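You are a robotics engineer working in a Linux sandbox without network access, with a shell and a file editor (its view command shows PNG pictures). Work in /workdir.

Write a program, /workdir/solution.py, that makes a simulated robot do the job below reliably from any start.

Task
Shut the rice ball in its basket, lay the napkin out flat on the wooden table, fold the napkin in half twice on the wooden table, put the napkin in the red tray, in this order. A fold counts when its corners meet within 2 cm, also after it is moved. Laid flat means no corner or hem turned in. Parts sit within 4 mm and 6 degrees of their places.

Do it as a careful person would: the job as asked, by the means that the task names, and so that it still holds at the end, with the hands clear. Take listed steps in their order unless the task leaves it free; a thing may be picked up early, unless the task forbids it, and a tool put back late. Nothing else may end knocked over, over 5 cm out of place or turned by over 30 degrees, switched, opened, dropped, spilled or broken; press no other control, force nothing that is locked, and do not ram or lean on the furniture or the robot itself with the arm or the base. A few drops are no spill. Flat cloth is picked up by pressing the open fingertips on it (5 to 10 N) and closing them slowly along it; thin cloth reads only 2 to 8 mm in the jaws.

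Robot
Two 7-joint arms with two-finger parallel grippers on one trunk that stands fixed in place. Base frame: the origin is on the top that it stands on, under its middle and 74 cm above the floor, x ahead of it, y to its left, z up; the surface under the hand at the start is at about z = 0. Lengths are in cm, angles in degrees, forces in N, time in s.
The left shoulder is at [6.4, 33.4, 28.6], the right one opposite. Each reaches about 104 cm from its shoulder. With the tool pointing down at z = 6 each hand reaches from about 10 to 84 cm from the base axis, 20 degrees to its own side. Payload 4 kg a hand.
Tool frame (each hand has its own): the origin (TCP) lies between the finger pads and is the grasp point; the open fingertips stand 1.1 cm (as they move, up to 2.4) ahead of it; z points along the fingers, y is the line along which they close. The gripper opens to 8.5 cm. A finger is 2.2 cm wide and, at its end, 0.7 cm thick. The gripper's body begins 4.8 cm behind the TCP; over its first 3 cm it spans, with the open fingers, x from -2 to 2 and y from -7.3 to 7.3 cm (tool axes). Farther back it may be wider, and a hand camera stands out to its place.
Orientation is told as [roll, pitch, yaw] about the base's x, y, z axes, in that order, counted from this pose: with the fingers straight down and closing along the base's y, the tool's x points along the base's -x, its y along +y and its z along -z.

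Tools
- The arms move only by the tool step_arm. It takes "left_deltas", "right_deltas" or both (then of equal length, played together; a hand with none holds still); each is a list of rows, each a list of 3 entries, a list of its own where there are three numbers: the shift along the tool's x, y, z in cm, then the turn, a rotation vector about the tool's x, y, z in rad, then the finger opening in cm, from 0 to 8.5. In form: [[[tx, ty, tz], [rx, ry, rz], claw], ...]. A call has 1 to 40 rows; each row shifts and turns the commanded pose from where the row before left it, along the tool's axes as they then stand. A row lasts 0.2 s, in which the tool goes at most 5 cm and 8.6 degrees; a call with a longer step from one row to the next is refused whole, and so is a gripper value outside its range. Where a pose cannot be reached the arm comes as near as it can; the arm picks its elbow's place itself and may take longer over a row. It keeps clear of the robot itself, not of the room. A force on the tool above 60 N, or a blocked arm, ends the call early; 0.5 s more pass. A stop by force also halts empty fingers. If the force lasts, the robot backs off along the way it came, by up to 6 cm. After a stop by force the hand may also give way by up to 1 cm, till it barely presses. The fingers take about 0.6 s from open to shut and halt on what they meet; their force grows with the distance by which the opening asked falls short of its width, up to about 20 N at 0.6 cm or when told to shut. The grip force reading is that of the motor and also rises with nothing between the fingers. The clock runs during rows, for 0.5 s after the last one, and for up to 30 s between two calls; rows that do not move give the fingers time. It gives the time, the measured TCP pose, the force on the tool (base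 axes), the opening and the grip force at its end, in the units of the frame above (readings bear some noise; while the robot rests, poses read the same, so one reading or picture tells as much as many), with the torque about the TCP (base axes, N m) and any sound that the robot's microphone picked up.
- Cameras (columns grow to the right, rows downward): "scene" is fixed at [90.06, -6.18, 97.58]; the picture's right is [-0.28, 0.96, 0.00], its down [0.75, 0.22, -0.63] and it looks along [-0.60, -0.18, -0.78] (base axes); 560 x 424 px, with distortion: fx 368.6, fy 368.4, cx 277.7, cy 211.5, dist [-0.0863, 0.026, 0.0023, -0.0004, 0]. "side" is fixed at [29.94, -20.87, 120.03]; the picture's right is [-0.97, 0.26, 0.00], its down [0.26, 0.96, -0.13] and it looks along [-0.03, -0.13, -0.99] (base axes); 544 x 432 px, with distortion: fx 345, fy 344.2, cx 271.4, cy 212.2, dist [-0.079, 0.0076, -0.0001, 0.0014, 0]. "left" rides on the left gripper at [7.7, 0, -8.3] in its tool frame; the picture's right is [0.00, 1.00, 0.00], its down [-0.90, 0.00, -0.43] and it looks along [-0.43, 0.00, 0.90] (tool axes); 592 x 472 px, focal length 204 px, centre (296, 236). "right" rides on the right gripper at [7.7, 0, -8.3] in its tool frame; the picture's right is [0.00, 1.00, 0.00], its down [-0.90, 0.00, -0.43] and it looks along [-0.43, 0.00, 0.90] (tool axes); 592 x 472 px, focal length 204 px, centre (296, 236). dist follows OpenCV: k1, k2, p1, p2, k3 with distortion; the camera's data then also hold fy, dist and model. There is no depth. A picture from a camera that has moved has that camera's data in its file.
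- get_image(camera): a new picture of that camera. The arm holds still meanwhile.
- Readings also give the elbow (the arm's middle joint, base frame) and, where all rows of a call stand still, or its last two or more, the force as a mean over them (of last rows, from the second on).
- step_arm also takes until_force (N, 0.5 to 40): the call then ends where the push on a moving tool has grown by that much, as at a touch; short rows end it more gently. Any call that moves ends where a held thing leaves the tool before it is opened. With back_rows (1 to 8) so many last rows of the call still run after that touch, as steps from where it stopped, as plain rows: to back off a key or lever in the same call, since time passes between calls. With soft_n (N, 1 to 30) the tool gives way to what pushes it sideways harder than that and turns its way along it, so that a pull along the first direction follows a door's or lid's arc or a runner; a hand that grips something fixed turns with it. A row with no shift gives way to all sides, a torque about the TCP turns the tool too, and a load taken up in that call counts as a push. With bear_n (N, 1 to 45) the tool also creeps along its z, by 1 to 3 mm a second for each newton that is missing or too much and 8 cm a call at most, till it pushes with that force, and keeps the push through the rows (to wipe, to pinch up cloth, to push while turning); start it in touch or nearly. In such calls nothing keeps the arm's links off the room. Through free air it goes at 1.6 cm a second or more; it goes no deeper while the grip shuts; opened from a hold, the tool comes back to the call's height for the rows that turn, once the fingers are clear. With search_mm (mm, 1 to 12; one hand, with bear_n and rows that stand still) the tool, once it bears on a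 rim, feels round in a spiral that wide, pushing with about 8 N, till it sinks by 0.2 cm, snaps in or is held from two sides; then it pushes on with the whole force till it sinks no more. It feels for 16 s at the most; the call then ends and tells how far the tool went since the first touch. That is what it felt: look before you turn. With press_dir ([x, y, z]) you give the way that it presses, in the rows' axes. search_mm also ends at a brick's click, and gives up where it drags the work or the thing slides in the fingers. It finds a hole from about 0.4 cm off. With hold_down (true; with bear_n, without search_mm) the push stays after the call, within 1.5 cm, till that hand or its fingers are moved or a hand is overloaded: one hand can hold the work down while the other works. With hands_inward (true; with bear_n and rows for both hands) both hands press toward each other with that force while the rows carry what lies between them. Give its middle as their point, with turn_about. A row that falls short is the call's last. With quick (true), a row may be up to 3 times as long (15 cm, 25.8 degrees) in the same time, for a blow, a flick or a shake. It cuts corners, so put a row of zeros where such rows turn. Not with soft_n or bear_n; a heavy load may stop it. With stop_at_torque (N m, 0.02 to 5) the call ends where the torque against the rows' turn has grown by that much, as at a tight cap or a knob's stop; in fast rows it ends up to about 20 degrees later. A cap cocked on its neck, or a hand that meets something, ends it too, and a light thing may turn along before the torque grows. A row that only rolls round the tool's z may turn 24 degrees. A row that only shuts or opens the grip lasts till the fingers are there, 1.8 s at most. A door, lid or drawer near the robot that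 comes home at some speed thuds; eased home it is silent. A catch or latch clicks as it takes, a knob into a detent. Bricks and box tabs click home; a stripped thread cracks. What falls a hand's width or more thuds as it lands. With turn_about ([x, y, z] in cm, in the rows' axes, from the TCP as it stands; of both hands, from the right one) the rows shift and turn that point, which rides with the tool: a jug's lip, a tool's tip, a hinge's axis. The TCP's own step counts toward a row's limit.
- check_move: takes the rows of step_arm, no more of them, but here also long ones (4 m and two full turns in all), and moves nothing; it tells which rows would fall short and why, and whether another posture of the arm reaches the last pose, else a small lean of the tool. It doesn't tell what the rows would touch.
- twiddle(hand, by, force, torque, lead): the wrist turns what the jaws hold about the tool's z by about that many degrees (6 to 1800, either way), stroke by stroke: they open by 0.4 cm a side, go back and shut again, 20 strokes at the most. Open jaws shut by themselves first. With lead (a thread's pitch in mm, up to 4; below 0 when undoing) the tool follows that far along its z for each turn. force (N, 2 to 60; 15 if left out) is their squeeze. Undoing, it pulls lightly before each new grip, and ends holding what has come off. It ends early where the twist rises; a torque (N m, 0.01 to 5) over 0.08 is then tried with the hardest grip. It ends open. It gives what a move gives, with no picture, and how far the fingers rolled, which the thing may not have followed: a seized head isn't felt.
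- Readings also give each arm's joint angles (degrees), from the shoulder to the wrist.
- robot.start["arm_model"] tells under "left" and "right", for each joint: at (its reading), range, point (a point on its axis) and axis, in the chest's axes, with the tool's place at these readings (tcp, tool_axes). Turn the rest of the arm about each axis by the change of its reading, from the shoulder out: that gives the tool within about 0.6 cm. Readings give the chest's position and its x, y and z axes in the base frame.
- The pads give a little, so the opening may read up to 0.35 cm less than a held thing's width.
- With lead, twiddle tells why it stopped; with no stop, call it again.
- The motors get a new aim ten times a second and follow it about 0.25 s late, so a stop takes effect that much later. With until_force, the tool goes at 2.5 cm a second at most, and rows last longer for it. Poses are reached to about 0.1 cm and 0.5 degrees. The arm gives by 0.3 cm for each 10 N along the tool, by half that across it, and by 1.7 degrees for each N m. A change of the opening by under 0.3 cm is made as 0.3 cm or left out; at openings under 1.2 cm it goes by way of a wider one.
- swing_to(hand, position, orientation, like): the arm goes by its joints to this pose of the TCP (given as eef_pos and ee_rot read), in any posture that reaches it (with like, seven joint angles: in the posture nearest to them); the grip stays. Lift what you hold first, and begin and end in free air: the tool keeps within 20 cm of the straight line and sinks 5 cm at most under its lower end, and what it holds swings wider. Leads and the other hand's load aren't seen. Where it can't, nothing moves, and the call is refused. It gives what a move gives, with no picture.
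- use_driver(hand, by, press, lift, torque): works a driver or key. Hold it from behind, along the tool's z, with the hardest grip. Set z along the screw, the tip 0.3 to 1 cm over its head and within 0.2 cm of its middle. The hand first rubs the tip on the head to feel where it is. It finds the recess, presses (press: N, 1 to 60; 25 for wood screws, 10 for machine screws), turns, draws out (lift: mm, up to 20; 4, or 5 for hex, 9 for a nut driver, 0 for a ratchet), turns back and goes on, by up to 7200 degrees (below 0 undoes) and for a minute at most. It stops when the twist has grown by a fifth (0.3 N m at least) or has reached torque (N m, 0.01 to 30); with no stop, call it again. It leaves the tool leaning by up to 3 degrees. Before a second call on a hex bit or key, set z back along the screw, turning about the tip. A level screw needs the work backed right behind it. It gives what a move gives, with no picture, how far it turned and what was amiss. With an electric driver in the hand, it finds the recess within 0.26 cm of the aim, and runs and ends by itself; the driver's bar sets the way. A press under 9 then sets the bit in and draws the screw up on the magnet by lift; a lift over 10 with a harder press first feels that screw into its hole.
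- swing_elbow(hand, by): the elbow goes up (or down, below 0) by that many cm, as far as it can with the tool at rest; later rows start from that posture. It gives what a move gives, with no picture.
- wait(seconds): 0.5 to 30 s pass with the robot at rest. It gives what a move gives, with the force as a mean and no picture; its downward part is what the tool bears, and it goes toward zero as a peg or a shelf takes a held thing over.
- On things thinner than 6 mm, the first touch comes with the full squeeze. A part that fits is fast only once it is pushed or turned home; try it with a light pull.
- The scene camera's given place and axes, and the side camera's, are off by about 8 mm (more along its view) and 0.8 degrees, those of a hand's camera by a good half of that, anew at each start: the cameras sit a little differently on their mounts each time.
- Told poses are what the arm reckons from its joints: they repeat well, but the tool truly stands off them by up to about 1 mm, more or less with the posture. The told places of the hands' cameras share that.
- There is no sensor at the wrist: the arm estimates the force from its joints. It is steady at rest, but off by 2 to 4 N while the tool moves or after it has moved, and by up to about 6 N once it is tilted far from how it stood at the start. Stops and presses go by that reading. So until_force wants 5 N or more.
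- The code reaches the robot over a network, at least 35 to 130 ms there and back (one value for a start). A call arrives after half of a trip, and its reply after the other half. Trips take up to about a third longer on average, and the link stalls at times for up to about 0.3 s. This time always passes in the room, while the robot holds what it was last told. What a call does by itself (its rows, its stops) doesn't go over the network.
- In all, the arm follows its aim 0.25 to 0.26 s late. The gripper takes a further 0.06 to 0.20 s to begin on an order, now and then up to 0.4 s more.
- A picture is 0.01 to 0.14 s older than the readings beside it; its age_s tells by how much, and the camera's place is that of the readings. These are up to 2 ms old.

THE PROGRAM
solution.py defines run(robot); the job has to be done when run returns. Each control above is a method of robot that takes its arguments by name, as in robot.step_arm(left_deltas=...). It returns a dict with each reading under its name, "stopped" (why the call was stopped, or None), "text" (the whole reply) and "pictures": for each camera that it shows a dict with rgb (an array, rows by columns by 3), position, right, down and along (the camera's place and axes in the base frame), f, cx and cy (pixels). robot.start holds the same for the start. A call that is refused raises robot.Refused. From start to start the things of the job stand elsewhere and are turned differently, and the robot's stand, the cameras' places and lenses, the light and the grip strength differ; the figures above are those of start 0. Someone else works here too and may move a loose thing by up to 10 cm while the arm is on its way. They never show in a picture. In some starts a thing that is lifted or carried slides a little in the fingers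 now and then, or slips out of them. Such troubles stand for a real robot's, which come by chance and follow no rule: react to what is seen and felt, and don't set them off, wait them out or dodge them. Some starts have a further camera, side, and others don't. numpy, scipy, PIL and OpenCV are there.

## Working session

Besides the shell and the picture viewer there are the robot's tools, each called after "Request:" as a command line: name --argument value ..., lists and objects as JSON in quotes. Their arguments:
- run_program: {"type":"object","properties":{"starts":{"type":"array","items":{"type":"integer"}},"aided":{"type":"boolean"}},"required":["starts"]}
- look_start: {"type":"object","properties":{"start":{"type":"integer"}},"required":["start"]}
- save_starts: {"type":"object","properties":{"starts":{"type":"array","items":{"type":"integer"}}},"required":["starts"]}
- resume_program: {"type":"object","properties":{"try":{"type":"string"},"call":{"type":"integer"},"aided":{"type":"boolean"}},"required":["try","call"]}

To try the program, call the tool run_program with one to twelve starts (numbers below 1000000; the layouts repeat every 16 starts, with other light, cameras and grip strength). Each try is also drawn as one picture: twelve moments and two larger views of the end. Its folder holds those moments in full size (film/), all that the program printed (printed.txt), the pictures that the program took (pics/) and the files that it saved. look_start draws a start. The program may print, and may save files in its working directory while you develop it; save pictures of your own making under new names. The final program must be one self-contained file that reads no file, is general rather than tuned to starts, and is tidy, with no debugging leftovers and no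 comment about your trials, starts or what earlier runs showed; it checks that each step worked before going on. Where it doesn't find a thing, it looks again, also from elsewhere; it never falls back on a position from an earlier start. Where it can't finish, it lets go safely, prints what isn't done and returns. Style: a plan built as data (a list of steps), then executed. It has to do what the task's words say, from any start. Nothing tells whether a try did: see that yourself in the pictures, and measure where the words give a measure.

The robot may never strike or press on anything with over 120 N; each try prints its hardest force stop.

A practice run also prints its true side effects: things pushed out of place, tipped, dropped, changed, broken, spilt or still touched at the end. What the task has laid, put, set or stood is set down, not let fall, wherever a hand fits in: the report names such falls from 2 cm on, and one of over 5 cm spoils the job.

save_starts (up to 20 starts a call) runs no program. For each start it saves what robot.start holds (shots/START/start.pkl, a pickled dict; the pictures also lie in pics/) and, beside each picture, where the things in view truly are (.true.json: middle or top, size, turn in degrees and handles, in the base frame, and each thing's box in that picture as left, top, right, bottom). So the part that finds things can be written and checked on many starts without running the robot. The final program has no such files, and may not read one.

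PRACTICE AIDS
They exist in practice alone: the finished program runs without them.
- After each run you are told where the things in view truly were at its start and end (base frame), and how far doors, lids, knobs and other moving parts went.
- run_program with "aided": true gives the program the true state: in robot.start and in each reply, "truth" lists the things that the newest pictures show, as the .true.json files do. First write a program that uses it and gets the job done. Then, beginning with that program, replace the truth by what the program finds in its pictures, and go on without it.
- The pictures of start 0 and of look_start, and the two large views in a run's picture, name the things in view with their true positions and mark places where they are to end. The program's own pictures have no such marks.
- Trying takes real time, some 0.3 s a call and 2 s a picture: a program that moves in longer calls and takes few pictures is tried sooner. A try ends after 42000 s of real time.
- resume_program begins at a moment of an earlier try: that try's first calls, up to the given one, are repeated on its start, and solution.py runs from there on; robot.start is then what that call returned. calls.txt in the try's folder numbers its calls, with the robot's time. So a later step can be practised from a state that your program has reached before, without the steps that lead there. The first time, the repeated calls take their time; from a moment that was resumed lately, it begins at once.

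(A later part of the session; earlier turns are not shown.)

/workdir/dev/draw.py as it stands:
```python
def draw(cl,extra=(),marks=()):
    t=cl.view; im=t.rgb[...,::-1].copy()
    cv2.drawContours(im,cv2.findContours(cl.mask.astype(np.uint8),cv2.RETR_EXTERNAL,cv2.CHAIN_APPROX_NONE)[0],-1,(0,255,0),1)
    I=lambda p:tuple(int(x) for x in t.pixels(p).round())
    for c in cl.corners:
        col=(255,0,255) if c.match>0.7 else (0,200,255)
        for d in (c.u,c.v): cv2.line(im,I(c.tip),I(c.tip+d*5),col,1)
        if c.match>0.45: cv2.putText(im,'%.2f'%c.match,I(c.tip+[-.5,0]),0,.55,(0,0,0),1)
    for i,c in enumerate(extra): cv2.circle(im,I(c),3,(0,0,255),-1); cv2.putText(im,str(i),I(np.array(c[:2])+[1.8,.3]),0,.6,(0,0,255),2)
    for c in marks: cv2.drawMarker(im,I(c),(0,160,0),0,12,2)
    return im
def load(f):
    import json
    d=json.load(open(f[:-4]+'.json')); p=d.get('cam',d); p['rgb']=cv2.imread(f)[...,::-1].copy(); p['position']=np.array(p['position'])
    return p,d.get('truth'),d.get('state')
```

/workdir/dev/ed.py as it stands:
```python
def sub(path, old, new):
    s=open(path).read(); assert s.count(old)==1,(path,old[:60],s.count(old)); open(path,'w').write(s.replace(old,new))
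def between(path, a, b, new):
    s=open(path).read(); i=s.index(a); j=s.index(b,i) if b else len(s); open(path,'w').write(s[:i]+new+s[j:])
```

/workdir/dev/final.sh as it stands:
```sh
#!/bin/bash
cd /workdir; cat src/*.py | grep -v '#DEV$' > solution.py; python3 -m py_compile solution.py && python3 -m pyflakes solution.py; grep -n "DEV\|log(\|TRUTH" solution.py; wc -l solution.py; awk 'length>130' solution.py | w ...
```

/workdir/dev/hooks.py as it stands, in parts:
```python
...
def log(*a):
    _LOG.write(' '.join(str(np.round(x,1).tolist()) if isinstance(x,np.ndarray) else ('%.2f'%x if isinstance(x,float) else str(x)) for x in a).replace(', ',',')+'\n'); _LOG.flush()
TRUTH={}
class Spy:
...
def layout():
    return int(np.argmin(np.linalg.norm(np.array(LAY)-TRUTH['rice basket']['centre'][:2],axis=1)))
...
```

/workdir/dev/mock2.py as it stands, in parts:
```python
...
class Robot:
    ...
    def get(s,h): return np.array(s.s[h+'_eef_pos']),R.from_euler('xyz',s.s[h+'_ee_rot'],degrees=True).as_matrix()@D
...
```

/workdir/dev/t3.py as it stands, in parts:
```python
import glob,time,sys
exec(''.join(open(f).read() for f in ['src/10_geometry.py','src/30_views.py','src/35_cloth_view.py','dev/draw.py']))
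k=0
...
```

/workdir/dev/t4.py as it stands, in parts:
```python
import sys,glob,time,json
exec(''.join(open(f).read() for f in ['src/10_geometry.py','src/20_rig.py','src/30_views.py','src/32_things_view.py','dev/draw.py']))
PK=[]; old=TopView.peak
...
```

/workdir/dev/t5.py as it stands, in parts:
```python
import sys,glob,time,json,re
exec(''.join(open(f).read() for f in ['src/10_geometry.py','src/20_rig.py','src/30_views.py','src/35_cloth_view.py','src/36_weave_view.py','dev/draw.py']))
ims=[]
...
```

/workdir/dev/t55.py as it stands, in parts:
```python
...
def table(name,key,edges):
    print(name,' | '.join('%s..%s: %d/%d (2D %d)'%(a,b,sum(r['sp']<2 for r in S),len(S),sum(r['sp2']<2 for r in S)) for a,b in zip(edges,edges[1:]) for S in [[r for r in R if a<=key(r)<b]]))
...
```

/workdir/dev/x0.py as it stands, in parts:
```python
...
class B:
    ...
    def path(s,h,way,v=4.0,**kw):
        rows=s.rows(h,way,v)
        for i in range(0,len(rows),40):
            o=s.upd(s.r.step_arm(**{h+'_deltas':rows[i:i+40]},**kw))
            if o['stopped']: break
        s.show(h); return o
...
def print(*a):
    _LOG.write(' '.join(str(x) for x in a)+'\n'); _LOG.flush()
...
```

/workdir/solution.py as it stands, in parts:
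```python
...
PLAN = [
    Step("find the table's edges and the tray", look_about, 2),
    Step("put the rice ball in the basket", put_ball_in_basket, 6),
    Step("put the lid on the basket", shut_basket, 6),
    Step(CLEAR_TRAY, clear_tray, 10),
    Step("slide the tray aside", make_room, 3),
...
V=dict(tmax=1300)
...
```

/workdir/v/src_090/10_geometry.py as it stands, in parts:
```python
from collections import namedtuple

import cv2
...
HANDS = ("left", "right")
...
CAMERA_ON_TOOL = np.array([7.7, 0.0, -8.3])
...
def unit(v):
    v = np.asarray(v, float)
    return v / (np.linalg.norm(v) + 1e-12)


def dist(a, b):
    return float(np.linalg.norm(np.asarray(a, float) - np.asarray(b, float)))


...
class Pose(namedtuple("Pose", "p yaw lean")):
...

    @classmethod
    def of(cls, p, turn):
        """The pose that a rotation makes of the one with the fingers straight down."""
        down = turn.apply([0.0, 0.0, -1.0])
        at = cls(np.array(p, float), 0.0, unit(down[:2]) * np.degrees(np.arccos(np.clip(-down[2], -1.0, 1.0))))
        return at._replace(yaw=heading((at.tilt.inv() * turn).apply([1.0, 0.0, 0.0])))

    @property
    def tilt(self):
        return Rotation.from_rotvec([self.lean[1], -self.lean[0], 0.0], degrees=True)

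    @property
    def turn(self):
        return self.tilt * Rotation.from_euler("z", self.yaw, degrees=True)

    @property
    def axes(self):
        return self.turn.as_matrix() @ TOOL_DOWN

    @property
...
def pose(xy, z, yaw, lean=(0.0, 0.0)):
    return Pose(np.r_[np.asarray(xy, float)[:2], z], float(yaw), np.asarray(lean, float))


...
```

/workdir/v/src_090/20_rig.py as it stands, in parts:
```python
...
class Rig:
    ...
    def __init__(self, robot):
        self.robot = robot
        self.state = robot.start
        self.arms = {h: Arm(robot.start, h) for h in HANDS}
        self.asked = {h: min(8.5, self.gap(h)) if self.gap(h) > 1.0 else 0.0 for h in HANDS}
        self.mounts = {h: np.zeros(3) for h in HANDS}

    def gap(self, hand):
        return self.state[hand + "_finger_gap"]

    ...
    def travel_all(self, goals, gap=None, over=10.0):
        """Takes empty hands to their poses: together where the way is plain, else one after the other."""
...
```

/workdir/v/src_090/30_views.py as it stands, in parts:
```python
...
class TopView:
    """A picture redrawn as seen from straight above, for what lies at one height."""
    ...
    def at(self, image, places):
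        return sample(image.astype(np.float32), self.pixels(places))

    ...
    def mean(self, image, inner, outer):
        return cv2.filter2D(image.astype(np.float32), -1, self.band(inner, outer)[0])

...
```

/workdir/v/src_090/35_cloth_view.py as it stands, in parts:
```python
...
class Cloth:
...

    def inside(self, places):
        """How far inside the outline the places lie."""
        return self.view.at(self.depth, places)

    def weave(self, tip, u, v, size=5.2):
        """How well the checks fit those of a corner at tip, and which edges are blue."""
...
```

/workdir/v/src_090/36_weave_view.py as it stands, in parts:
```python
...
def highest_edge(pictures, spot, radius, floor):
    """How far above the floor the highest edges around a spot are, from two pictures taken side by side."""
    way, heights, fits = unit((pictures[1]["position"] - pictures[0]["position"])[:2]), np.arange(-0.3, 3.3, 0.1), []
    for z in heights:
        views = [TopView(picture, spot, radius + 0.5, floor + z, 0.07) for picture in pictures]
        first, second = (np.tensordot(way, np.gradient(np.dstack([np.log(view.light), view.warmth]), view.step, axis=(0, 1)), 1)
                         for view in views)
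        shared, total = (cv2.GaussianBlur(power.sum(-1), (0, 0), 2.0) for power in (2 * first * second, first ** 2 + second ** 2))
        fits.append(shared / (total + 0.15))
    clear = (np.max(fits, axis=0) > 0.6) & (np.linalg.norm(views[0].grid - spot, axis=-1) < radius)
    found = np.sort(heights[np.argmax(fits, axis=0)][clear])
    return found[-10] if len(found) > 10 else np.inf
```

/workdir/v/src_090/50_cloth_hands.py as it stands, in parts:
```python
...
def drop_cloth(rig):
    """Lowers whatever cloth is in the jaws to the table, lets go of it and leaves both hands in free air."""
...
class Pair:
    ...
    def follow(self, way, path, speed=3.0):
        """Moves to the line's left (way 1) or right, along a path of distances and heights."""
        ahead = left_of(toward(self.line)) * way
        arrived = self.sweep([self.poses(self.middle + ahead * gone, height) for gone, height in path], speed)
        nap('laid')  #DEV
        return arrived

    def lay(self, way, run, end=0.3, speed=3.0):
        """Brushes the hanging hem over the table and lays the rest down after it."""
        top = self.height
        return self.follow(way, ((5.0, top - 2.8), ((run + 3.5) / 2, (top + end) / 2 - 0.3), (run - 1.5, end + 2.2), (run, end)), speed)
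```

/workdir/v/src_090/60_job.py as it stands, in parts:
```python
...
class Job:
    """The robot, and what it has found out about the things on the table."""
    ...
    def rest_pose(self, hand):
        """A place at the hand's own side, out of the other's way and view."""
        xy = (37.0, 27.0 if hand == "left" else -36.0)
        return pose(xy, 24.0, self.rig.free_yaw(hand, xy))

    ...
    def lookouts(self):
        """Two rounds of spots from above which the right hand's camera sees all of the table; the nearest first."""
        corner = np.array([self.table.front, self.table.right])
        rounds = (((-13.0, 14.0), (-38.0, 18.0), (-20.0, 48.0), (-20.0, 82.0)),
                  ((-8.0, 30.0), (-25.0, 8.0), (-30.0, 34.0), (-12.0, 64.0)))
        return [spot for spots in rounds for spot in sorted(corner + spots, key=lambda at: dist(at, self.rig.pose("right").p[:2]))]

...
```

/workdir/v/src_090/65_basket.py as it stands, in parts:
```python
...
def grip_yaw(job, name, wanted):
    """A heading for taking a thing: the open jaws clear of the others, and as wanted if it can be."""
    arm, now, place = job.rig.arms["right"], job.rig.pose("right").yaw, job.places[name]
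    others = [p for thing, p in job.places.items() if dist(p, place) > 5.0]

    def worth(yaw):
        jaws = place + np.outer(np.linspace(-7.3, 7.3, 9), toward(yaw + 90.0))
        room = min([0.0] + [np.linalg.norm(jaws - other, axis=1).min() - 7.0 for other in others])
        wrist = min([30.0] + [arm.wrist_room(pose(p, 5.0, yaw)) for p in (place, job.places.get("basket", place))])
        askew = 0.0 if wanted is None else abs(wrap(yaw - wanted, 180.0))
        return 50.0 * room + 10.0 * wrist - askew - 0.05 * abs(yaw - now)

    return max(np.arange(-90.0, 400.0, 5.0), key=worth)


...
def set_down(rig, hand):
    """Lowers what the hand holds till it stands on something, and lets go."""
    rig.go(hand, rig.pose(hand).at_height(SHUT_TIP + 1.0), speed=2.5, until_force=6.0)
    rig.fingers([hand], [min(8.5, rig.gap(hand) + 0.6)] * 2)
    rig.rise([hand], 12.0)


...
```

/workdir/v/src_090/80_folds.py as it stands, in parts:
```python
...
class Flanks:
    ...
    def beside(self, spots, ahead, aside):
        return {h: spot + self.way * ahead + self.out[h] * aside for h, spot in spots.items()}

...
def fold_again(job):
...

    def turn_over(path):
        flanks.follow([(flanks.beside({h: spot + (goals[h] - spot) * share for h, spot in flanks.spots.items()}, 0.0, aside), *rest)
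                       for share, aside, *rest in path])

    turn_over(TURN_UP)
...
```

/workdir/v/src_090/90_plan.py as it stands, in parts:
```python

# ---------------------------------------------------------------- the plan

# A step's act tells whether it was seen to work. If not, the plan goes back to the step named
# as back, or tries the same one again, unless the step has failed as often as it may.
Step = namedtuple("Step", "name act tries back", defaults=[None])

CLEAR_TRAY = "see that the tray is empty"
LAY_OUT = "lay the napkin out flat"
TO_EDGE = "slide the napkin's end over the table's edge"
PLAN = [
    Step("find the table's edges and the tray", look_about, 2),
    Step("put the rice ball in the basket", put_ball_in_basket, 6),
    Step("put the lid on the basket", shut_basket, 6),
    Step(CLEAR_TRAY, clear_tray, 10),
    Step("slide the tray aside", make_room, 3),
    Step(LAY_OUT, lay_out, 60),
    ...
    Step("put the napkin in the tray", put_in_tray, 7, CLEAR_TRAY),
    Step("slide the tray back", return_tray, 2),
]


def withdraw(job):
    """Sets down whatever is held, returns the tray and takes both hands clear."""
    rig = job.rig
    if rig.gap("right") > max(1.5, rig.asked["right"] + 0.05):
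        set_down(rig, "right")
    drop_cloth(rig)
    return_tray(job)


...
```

View /workdir/v/a.png

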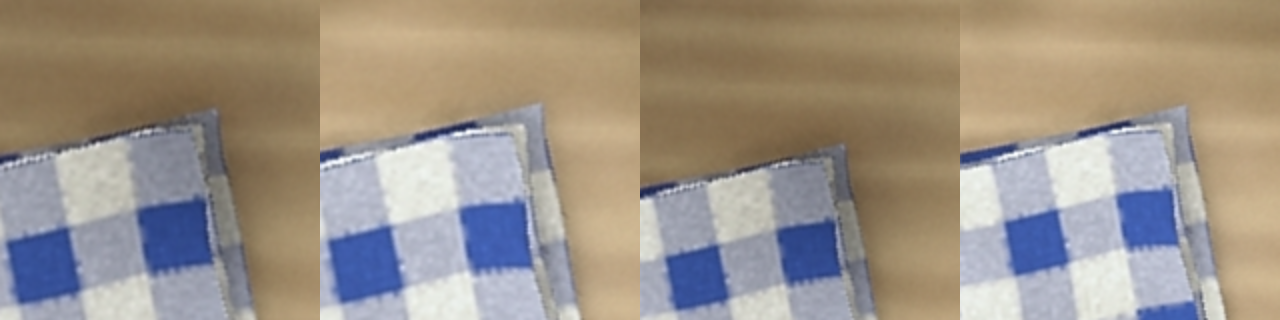

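```bash
cd /workdir && ls v/rise_*.pkl && cat > dev/t71.py <<'E'
exec(open('/workdir/dev/off.py').read())
import pickle
def he(pictures, spot, radius, floor, slack):
    eye, heights, fits = pictures[0]["position"], np.arange(-0.3, 3.3, 0.1), []
    way = unit((pictures[1]["position"] - eye)[:2])
    for z in heights:
        views = [TopView(picture, spot, radius + 1.5, floor + z, 0.07) for picture in pictures]
        first, second = (np.tensordot(way, np.gradient(np.dstack([np.log(view.light), view.warmth]), view.step, axis=(0, 1)), 1)
                         for view in views)
        shared, total = (cv2.GaussianBlur(power.sum(-1), (0, 0), 2.0) for power in (2 * first * second, first ** 2 + second ** 2))
        fits.append(shared / (total + 0.15))
    view, best, found = views[0], np.max(fits, axis=0), heights[np.argmax(fits, axis=0)]
    slope = (view.grid - eye[:2]) / (eye[2] - floor - found)[..., None]
    rival = np.max([view.at(fit, eye[:2] + slope * (eye[2] - floor - z)) for z, fit in zip(heights, fits)], axis=0)
    res=[]
    for s in slack:
        f = np.sort(found[(best > np.maximum(0.6, rival - s)) & (np.linalg.norm(view.grid - spot, axis=-1) < radius)])
        res.append(f[-10] if len(f) > 10 else np.inf)
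    return res
X=[]
for run in ('088','090'):
  for e in pickle.load(open('v/rise_%s.pkl'%run,'rb')):
    if e['signs']==(1,-1): continue
    out=unit(e['signs']); c=np.array(e['truth']['napkin']['own_corners']); c=c[np.linalg.norm(c[:,:2]-e['tip'],axis=1)<12]
    X.append((c[:,2].max()-e['floor'],e['name'],he(e['pics'][-2:],e['tip']-out,2.0,e['floor'],(9,.2,.1,.05))))
for z,n,r in sorted(X):
    if max(r)-min(r)>.15 or z>1.35: print(n,'%.1f'%z,np.round(r,1))
D=np.array([np.array(r)-z for z,n,r in X]); print(len(X),np.round(D.mean(0),2),np.round(D.std(0),2))
E
python3 dev/t71.py
```

```text
v/rise_088.pkl
v/rise_090.pkl
241:455 1.4 [1.3 1.3 1.3 1.3]
242:385 1.7 [1.6 1.6 1.6 1.5]
244:376 1.7 [1.4 1.4 1.4 1.4]
70 [0.18 0.18 0.18 0.18] [0.29 0.29 0.29 0.3 ]
```

```bash
cd /workdir && sed -i 's/res.append(f\[-10\] if len(f) > 10 else np.inf)/res.append(f)/' dev/t71.py && python3 - <<'E'
s=open('/workdir/dev/t71.py').read()
s=s[:s.index('for z,n,r in sorted(X)')]+'''
for z,n,r in sorted(X,key=lambda x:x[0]):
    k=[int((f>z+.8).sum()) for f in r]
    if k[0]>2 or z>1.35: print(n,'%.1f'%z,k,[round(r[0][-i],1) for i in (10,15,20,30)])
for i in (10,15,20,30): D=np.array([r[0][-i]-z for z,n,r in X]); print(i,D.mean().round(2),D.std().round(2))
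'''
open('/workdir/dev/t71.py','w').write(s)
E
python3 dev/t71.py
```

```text
245:179 0.2 [49, 49, 49, 49] [np.float64(1.2), np.float64(1.2), np.float64(1.2), np.float64(1.1)]
283:275 0.4 [3, 1, 0, 0] [np.float64(0.9), np.float64(0.9), np.float64(0.9), np.float64(0.9)]
244:217 0.6 [40, 40, 38, 37] [np.float64(1.4), np.float64(1.4), np.float64(1.4), np.float64(1.4)]
249:300 0.6 [6, 6, 1, 0] [np.float64(0.9), np.float64(0.9), np.float64(0.9), np.float64(0.9)]
245:486 0.8 [56, 56, 56, 56] [np.float64(1.7), np.float64(1.7), np.float64(1.7), np.float64(1.7)]
281:231 0.9 [8, 5, 1, 0] [np.float64(0.7), np.float64(0.7), np.float64(0.7), np.float64(0.7)]
241:455 1.4 [0, 0, 0, 0] [np.float64(1.3), np.float64(1.3), np.float64(1.3), np.float64(1.3)]
242:385 1.7 [2, 0, 0, 0] [np.float64(1.6), np.float64(1.5), np.float64(1.5), np.float64(1.4)]
244:376 1.7 [0, 0, 0, 0] [np.float64(1.4), np.float64(1.4), np.float64(1.4), np.float64(1.4)]
10 0.18 0.29
15 0.17 0.29
20 0.16 0.3
30 0.14 0.31
```

```bash
cd /workdir && python3 - <<'E'
import sys; sys.path.insert(0,'dev')
from ed import *
sub('src/36_weave_view.py',"    return found[-10] if len(found) > 10 else np.inf","    return found[-18] if len(found) > 18 else np.inf")
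sub('src/10_geometry.py',"from collections import namedtuple\n",'''"""Shuts the rice ball in its basket, lays the napkin out flat, folds it in half twice and puts it in the red tray.

The job is the list PLAN at the end of this file. Everything is found with the hand cameras, and each step
looks at its result; a fold whose corners do not meet is opened and made again. The tray is slid aside to
make room on the table, and slid back at the end. Lengths are in cm, angles in degrees and forces in N.
"""

from collections import namedtuple
''')
E
sed -i 's/ && python3 -m pyflakes solution.py; grep -n "DEV\\|log(\\|TRUTH" solution.py/; grep -nE "DEV|[^.]log\\(|TRUTH" solution.py; python3 dev\/lint.py/' dev/final.sh
cat > dev/lint.py <<'E'
import ast,builtins,collections,re
s=open('/workdir/solution.py').read(); t=ast.parse(s)
use=collections.Counter()
for n in ast.walk(t):
    if isinstance(n,ast.Name) and isinstance(n.ctx,ast.Load): use[n.id]+=1
    if isinstance(n,ast.Attribute) and isinstance(n.ctx,ast.Load): use['.'+n.attr]+=1
top=set()
for n in t.body:
    if isinstance(n,(ast.FunctionDef,ast.ClassDef)): top.add(n.name)
    if isinstance(n,ast.Assign): top|={x.id for x in ast.walk(n) if isinstance(x,ast.Name) and isinstance(x.ctx,ast.Store)}
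    if isinstance(n,(ast.Import,ast.ImportFrom)): top|={a.asname or a.name for a in n.names}
    if isinstance(n,ast.ClassDef):
        for m in n.body:
            if isinstance(m,ast.FunctionDef) and not m.name.startswith('__') and not use['.'+m.name]: print('unused method',n.name,m.name)
print('unused',[x for x in top if not use[x]])
for n in ast.walk(t):
    if isinstance(n,ast.Attribute) and isinstance(n.ctx,ast.Store) and not use['.'+n.attr]: print('unused attr',n.attr)
fs=[n for n in t.body if isinstance(n,ast.FunctionDef)]+[m for n in t.body if isinstance(n,ast.ClassDef) for m in n.body if isinstance(m,ast.FunctionDef)]
for f in fs:
    st={x.id for x in ast.walk(f) if isinstance(x,ast.Name) and isinstance(x.ctx,ast.Store)}|{x.arg for x in ast.walk(f) if isinstance(x,ast.arg)}|{x.name for x in ast.walk(f) if isinstance(x,(ast.FunctionDef,ast.ExceptHandler)) and x is not f and x.name}
    ld={x.id for x in ast.walk(f) if isinstance(x,ast.Name) and isinstance(x.ctx,ast.Load)}
    for x in st-ld-{'_','self','cls'}: print('unused local',f.name,x)
    for x in ld-st-top-set(dir(builtins)): print('UNDEFINED',f.name,x)
for i,l in enumerate(s.split('\n')):
    if len(l)>130: print('long',i+1,len(l),l.strip()[:60])
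E
cat dev/final.sh; dev/final.sh
```

```text
#!/bin/bash
cd /workdir; cat src/*.py | grep -v '#DEV$' > solution.py; python3 -m py_compile solution.py; grep -nE "DEV|[^.]log\(|TRUTH" solution.py; python3 dev/lint.py; wc -l solution.py; awk 'length>130' solution.py | wc -l
unused method Pose camera
unused method Cloth inside
unused []
unused local grip_yaw thing
long 1024 136 return self.follow(way, ((5.0, top - 2.8), ((run + 3.5) / 2,
long 1056 131 return [spot for spots in rounds for spot in sorted(corner +
long 1889 132 flanks.follow([(flanks.beside({h: spot + (goals[h] - spot) *
2089 solution.py
3
```

```bash
cd /workdir && grep -n "\.camera\b\|\.inside(" dev/hooks.py dev/draw.py dev/mock2.py dev/mock.py dev/mnt.py | cut -c1-120; python3 - <<'E'
import sys; sys.path.insert(0,'dev')
from ed import *
sub('src/10_geometry.py','''    @property
    def camera(self):
        return self.p + self.axes @ CAMERA_ON_TOOL

''','')
sub('src/35_cloth_view.py','''    def inside(self, places):
        """How far inside the outline the places lie."""
        return self.view.at(self.depth, places)

''','')
sub('src/65_basket.py',"[p for thing, p in job.places.items() if dist(p, place) > 5.0]","[p for p in job.places.values() if dist(p, place) > 5.0]")
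sub('src/20_rig.py',"min(8.5, self.gap(h)) if self.gap(h) > 1.0 else 0.0 for","min(8.5, self.gap(h)) for")
sub('src/50_cloth_hands.py','''        top = self.height
        return self.follow(way, ((5.0, top - 2.8), ((run + 3.5) / 2, (top + end) / 2 - 0.3), (run - 1.5, end + 2.2), (run, end)), speed)''',
'''        path = ((5.0, self.height - 2.8), ((run + 3.5) / 2, (self.height + end) / 2 - 0.3), (run - 1.5, end + 2.2), (run, end))
        return self.follow(way, path, speed)''')
sub('src/60_job.py','''        corner = np.array([self.table.front, self.table.right])
''','''        corner, here = np.array([self.table.front, self.table.right]), self.rig.pose("right").p[:2]
''')
sub('src/60_job.py','''key=lambda at: dist(at, self.rig.pose("right").p[:2]))]''','''key=lambda at: dist(at, here))]''')
sub('src/80_folds.py','''    def turn_over(path):
        flanks.follow([(flanks.beside({h: spot + (goals[h] - spot) * share for h, spot in flanks.spots.items()}, 0.0, aside), *rest)
                       for share, aside, *rest in path])
''','''    def part_way(share):
        return {h: spot + (goals[h] - spot) * share for h, spot in flanks.spots.items()}

    def turn_over(path):
        flanks.follow([(flanks.beside(part_way(share), 0.0, aside), *rest) for share, aside, *rest in path])
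''')
between('src/90_plan.py','def withdraw(job):',None,'''def execute(job, plan):
    """Works through the plan; gives what stopped it and the names of the steps that are not done."""
    names, left, index = [step.name for step in plan], [step.tries for step in plan], 0
    while index < len(plan):
        step = plan[index]
        try:
            worked = step.act(job)
        except (Failed, job.rig.robot.Refused) as trouble:
            log('FAILED', trouble)  #DEV
            return trouble, names[index:]
        log('STEP', step.act.__name__, worked, 't=%.0f' % job.rig.state['time_s'], 'call', job.rig.robot.n)  #DEV
        if job.rig.state['time_s'] > V.get('tmax', 900) and step.act in (lay_out, clear_tray): return 'dev', names[index:index + 1]  #DEV
        left[index] -= not worked
        if not left[index]:
            return "no try is left", names[index:]
        index = index + 1 if worked else names.index(step.back or step.name)
    return None, []


def run(robot):
    robot = Spy(robot); log('LAYOUT', layout() if 'rice basket' in TRUTH else None)  #DEV
    job = Job(robot)
    trouble, undone = execute(job, PLAN)
    print("Not done (%s): %s." % (trouble, "; ".join(undone)) if undone else "Done.")
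    for step in RETREAT if undone else []:
        trouble, _ = execute(job, [step])
        if trouble:
            print("Could not %s (%s)." % (step.name, trouble))
    log('END', 't=%.0f' % job.rig.state['time_s'], 'real', _time.time() - robot.t0)  #DEV
''')
sub('src/90_plan.py','''    Step("slide the tray back", return_tray, 2),
]
''','''    TRAY_BACK,
    HANDS_CLEAR,
]
RETREAT = [Step("set down what the hands hold", empty_hands, 1), TRAY_BACK, HANDS_CLEAR]
''')
sub('src/90_plan.py','''PLAN = [
''','''TRAY_BACK = Step("slide the tray back", return_tray, 2)
HANDS_CLEAR = Step("take the hands clear", rest_hands, 2)
PLAN = [
''')
sub('src/90_plan.py','''# ---------------------------------------------------------------- the plan

''','''# ---------------------------------------------------------------- the plan

def empty_hands(job):
    rig = job.rig
    if rig.gap("right") > max(1.5, rig.asked["right"] + 0.05):
        set_down(rig, "right")
    drop_cloth(rig)
    return True


def rest_hands(job):
    return job.rig.travel_all({hand: job.rest_pose(hand) for hand in HANDS})


''')
E
dev/final.sh; tail -75 solution.py; head -30 dev/mock2.py | cut -c1-200
```

```text
unused []
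2095 solution.py
0
        rig.go("left", *[tip_pose(place, height, grip["left"].yaw) for place, height in path], speed=3.0)
        job.places["napkin"] = job.work_place
    let_go(rig, ["left"])
    return False


# ---------------------------------------------------------------- the plan

def empty_hands(job):
    rig = job.rig
    if rig.gap("right") > max(1.5, rig.asked["right"] + 0.05):
        set_down(rig, "right")
    drop_cloth(rig)
    return True


def rest_hands(job):
    return job.rig.travel_all({hand: job.rest_pose(hand) for hand in HANDS})


# A step's act tells whether it was seen to work. If not, the plan goes back to the step named
# as back, or tries the same one again, unless the step has failed as often as it may.
Step = namedtuple("Step", "name act tries back", defaults=[None])

CLEAR_TRAY = "see that the tray is empty"
LAY_OUT = "lay the napkin out flat"
TO_EDGE = "slide the napkin's end over the table's edge"
TRAY_BACK = Step("slide the tray back", return_tray, 2)
HANDS_CLEAR = Step("take the hands clear", rest_hands, 2)
PLAN = [
    Step("find the table's edges and the tray", look_about, 2),
    Step("put the rice ball in the basket", put_ball_in_basket, 6),
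    Step("put the lid on the basket", shut_basket, 6),
    Step(CLEAR_TRAY, clear_tray, 10),
    Step("slide the tray aside", make_room, 3),
    Step(LAY_OUT, lay_out, 60),
    Step("see that the corners that will go under lie flat", choose_lower_half, 20, LAY_OUT),
    Step("fold the napkin in half", fold_once, 10, LAY_OUT),
    Step(TO_EDGE, slide_to_edge, 8, LAY_OUT),
    Step("fold the napkin in half again", fold_again, 8, TO_EDGE),
    Step("check both folds", check_folds, 12, CLEAR_TRAY),
    Step("turn the napkin's open side to the front", turn_square, 8, CLEAR_TRAY),
    Step("slide that side over the table's edge", square_to_edge, 6, CLEAR_TRAY),
    Step("bring the tray", bring_tray, 3),
    Step("put the napkin in the tray", put_in_tray, 7, CLEAR_TRAY),
    TRAY_BACK,
    HANDS_CLEAR,
]
RETREAT = [Step("set down what the hands hold", empty_hands, 1), TRAY_BACK, HANDS_CLEAR]


def execute(job, plan):
    """Works through the plan; gives what stopped it and the names of the steps that are not done."""
    names, left, index = [step.name for step in plan], [step.tries for step in plan], 0
    while index < len(plan):
        step = plan[index]
        try:
            worked = step.act(job)
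        except (Failed, job.rig.robot.Refused) as trouble:
            return trouble, names[index:]
        left[index] -= not worked
        if not left[index]:
            return "no try is left", names[index:]
        index = index + 1 if worked else names.index(step.back or step.name)
    return None, []


def run(robot):
    job = Job(robot)
    trouble, undone = execute(job, PLAN)
    print("Not done (%s): %s." % (trouble, "; ".join(undone)) if undone else "Done.")
    for step in RETREAT if undone else []:
        trouble, _ = execute(job, [step])
        if trouble:
            print("Could not %s (%s)." % (step.name, trouble))
"""Kinematic stand-in that only exercises code paths: mock.py start"""
import pickle,sys,json,os,copy,numpy as np,cv2
from scipy.spatial.transform import Rotation as R
n=int(sys.argv[1]); src=open('/workdir/solution.py').read()
st=pickle.load(open('/workdir/shots/%d/start.pkl'%n,'rb'))
things={t['name']:t for f in ('scene','left','right') for t in json.load(open('/workdir/shots/%d/pics/000_%s.true.json'%(n,f)))['things']}
os.makedirs('/tmp/mock',exist_ok=True); os.chdir('/tmp/mock'); os.system('rm -f /tmp/mock/*')
G={}; exec(compile(src,'solution.py','exec'),G)
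D=np.diag([-1.,1,-1])
class Robot:
    class Refused(Exception): pass
    def __init__(s):
        s.s={k:v for k,v in st.items() if k!='pictures'}; s.start=dict(st,truth=list(things.values())); s.c=np.array(things['napkin']['centre'][:2]) if not os.environ.get("FLAT") else np.array([35.,-2
        s.arms={h:G['Arm'](st,h) for h in ('left','right')}
    def out(s):
        s.s['time_s']+=0.5; nap=things['napkin']; c,si=np.cos(s.a),np.sin(s.a)
        nap['own_corners']=[[*(s.c+17.5*np.array([c*a-si*b,si*a+c*b])).round(1).tolist(),0.1] for a,b in ((1,1),(-1,1),(-1,-1),(1,-1))]; nap['centre']=[*s.c,0]; nap['lies_open']=1.0 if s.s['time_s']>1
        return dict(copy.deepcopy(s.s),stopped=None,text='',truth=list(things.values()),pictures={})
    def put(s,h,p,M):
        s.s[h+'_eef_pos']=list(map(float,p)); s.s[h+'_ee_rot']=R.from_matrix(M@D).as_euler('xyz',degrees=True).tolist()
        a=s.arms[h]; b=a.bearing(p-M[:,2]*31); yaw=np.degrees(np.arctan2(-M[1,0],-M[0,0])); j=(yaw-b)%360-180
        if abs(j)>172: print('WRIST STOP',h,np.round(p),round(yaw),'call',s.n)
        if np.linalg.norm(p-M[:,2]*31-a.shoulder)<24.5: print('TOO NEAR',h,np.round(p),'call',s.n)
        s.s[h+'_joint angles']=[0]*6+[j*a.axes[0,2]]; s.s[h+'_elbow']=[*(a.base+0.3*((p-M[:,2]*31)[:2]-a.base)),60]
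    def get(s,h): return np.array(s.s[h+'_eef_pos']),R.from_euler('xyz',s.s[h+'_ee_rot'],degrees=True).as_matrix()@D
    def step_arm(s,left_deltas=None,right_deltas=None,**o):
        s.n+=1; json.dumps([left_deltas,right_deltas,o])
        if left_deltas and right_deltas: assert len(left_deltas)==len(right_deltas)
        for h,rows in (('left',left_deltas),('right',right_deltas)):
            if not rows: continue
```

```bash
cd /workdir && for d in runs/090_start27{3,4,8} runs/090_start283; do tail -2 $d/log.txt | cut -c1-200; done; python3 - <<'E'
import sys; sys.path.insert(0,'dev')
from ed import *
sub('src/90_plan.py','''        left[index] -= not worked
''','''        print("%s: %s" % ("done" if worked else "not yet", step.name))
        left[index] -= not worked
''')
sub('src/90_plan.py','''    print("Not done (%s): %s." % (trouble, "; ".join(undone)) if undone else "Done.")
    for step in RETREAT if undone else []:
        trouble, _ = execute(job, [step])
        if trouble:
            print("Could not %s (%s)." % (step.name, trouble))
''','''    if undone:
        undone = [name for name in undone if name not in (step.name for step in RETREAT)]
        for step in RETREAT:
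            undone += execute(job, [step])[1]
    print("Not done (%s): %s." % (trouble, "; ".join(undone)) if undone else "The job is done.")
''')
E
dev/bv.sh dev/full.py "tmax=1300" && python3 dev/mock2.py 5 2>&1 | tail -2; dev/final.sh; tail -32 solution.py
```

```text
#294 t=568.0 step_ L [37.0,27.0,23.9] [0,0,-180] g2.48/0 F[-1,2,0] el[10,32,70] j7=-9 R [37.0,-36.0,24.0] [0,0,-135] g1.47/0 F[0,-1,-2] el[10,-34,71] j7=51 
END t=568 real 1590.35
#270 t=529.1 step_ L [37.0,27.1,24.0] [0,0,-180] g2.48/0 F[0,-1,2] el[10,34,70] j7=-14 R [37.0,-36.1,24.0] [0,0,-135] g1.53/0 F[-1,0,0] el[10,-34,71] j7=52 
END t=529 real 1477.38
#294 t=601.7 step_ L [36.9,27.0,23.9] [0,0,-180] g2.48/0 F[0,1,-2] el[10,34,70] j7=-14 R [37.0,-36.0,24.0] [0,0,-135] g1.45/0 F[-1,1,-2] el[10,-34,70] j7=52 
END t=602 real 1498.06
#356 t=687.4 step_ L [37.0,27.0,23.8] [0,0,-180] g2.49/0 F[0,1,-2] el[10,32,70] j7=-8 R [37.0,-36.0,23.9] [0,0,-135] g1.52/0 F[0,-1,1] el[10,-34,70] j7=52 
END t=687 real 1745.89
TURN
done
unused []
2096 solution.py
0
    Step("put the napkin in the tray", put_in_tray, 7, CLEAR_TRAY),
    TRAY_BACK,
    HANDS_CLEAR,
]
RETREAT = [Step("set down what the hands hold", empty_hands, 1), TRAY_BACK, HANDS_CLEAR]


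def execute(job, plan):
    """Works through the plan; gives what stopped it and the names of the steps that are not done."""
    names, left, index = [step.name for step in plan], [step.tries for step in plan], 0
    while index < len(plan):
        step = plan[index]
        try:
            worked = step.act(job)
        except (Failed, job.rig.robot.Refused) as trouble:
            return trouble, names[index:]
        print("%s: %s" % ("done" if worked else "not yet", step.name))
        left[index] -= not worked
        if not left[index]:
            return "no try is left", names[index:]
        index = index + 1 if worked else names.index(step.back or step.name)
    return None, []


def run(robot):
    job = Job(robot)
    trouble, undone = execute(job, PLAN)
    if undone:
        undone = [name for name in undone if name not in (step.name for step in RETREAT)]
        for step in RETREAT:
            undone += execute(job, [step])[1]
    print("Not done (%s): %s." % (trouble, "; ".join(undone)) if undone else "The job is done.")
```

```bash
cd /workdir && python3 - <<'E'
import sys; sys.path.insert(0,'dev')
from ed import *
sub('src/90_plan.py','''        print("%s: %s" % ("done" if worked else "not yet", step.name))
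        left[index] -= not worked
        if not left[index]:
            return "no try is left", names[index:]
        index = index + 1 if worked else names.index(step.back or step.name)
''','''        if worked:
            index += 1
            continue
        print("Not yet: %s." % step.name)
        left[index] -= 1
        if not left[index]:
            return "no try is left", names[index:]
        index = names.index(step.back or step.name)
''')
E
dev/final.sh; cp solution.py v/final_091.py
```

```text
unused []
2099 solution.py
0
```

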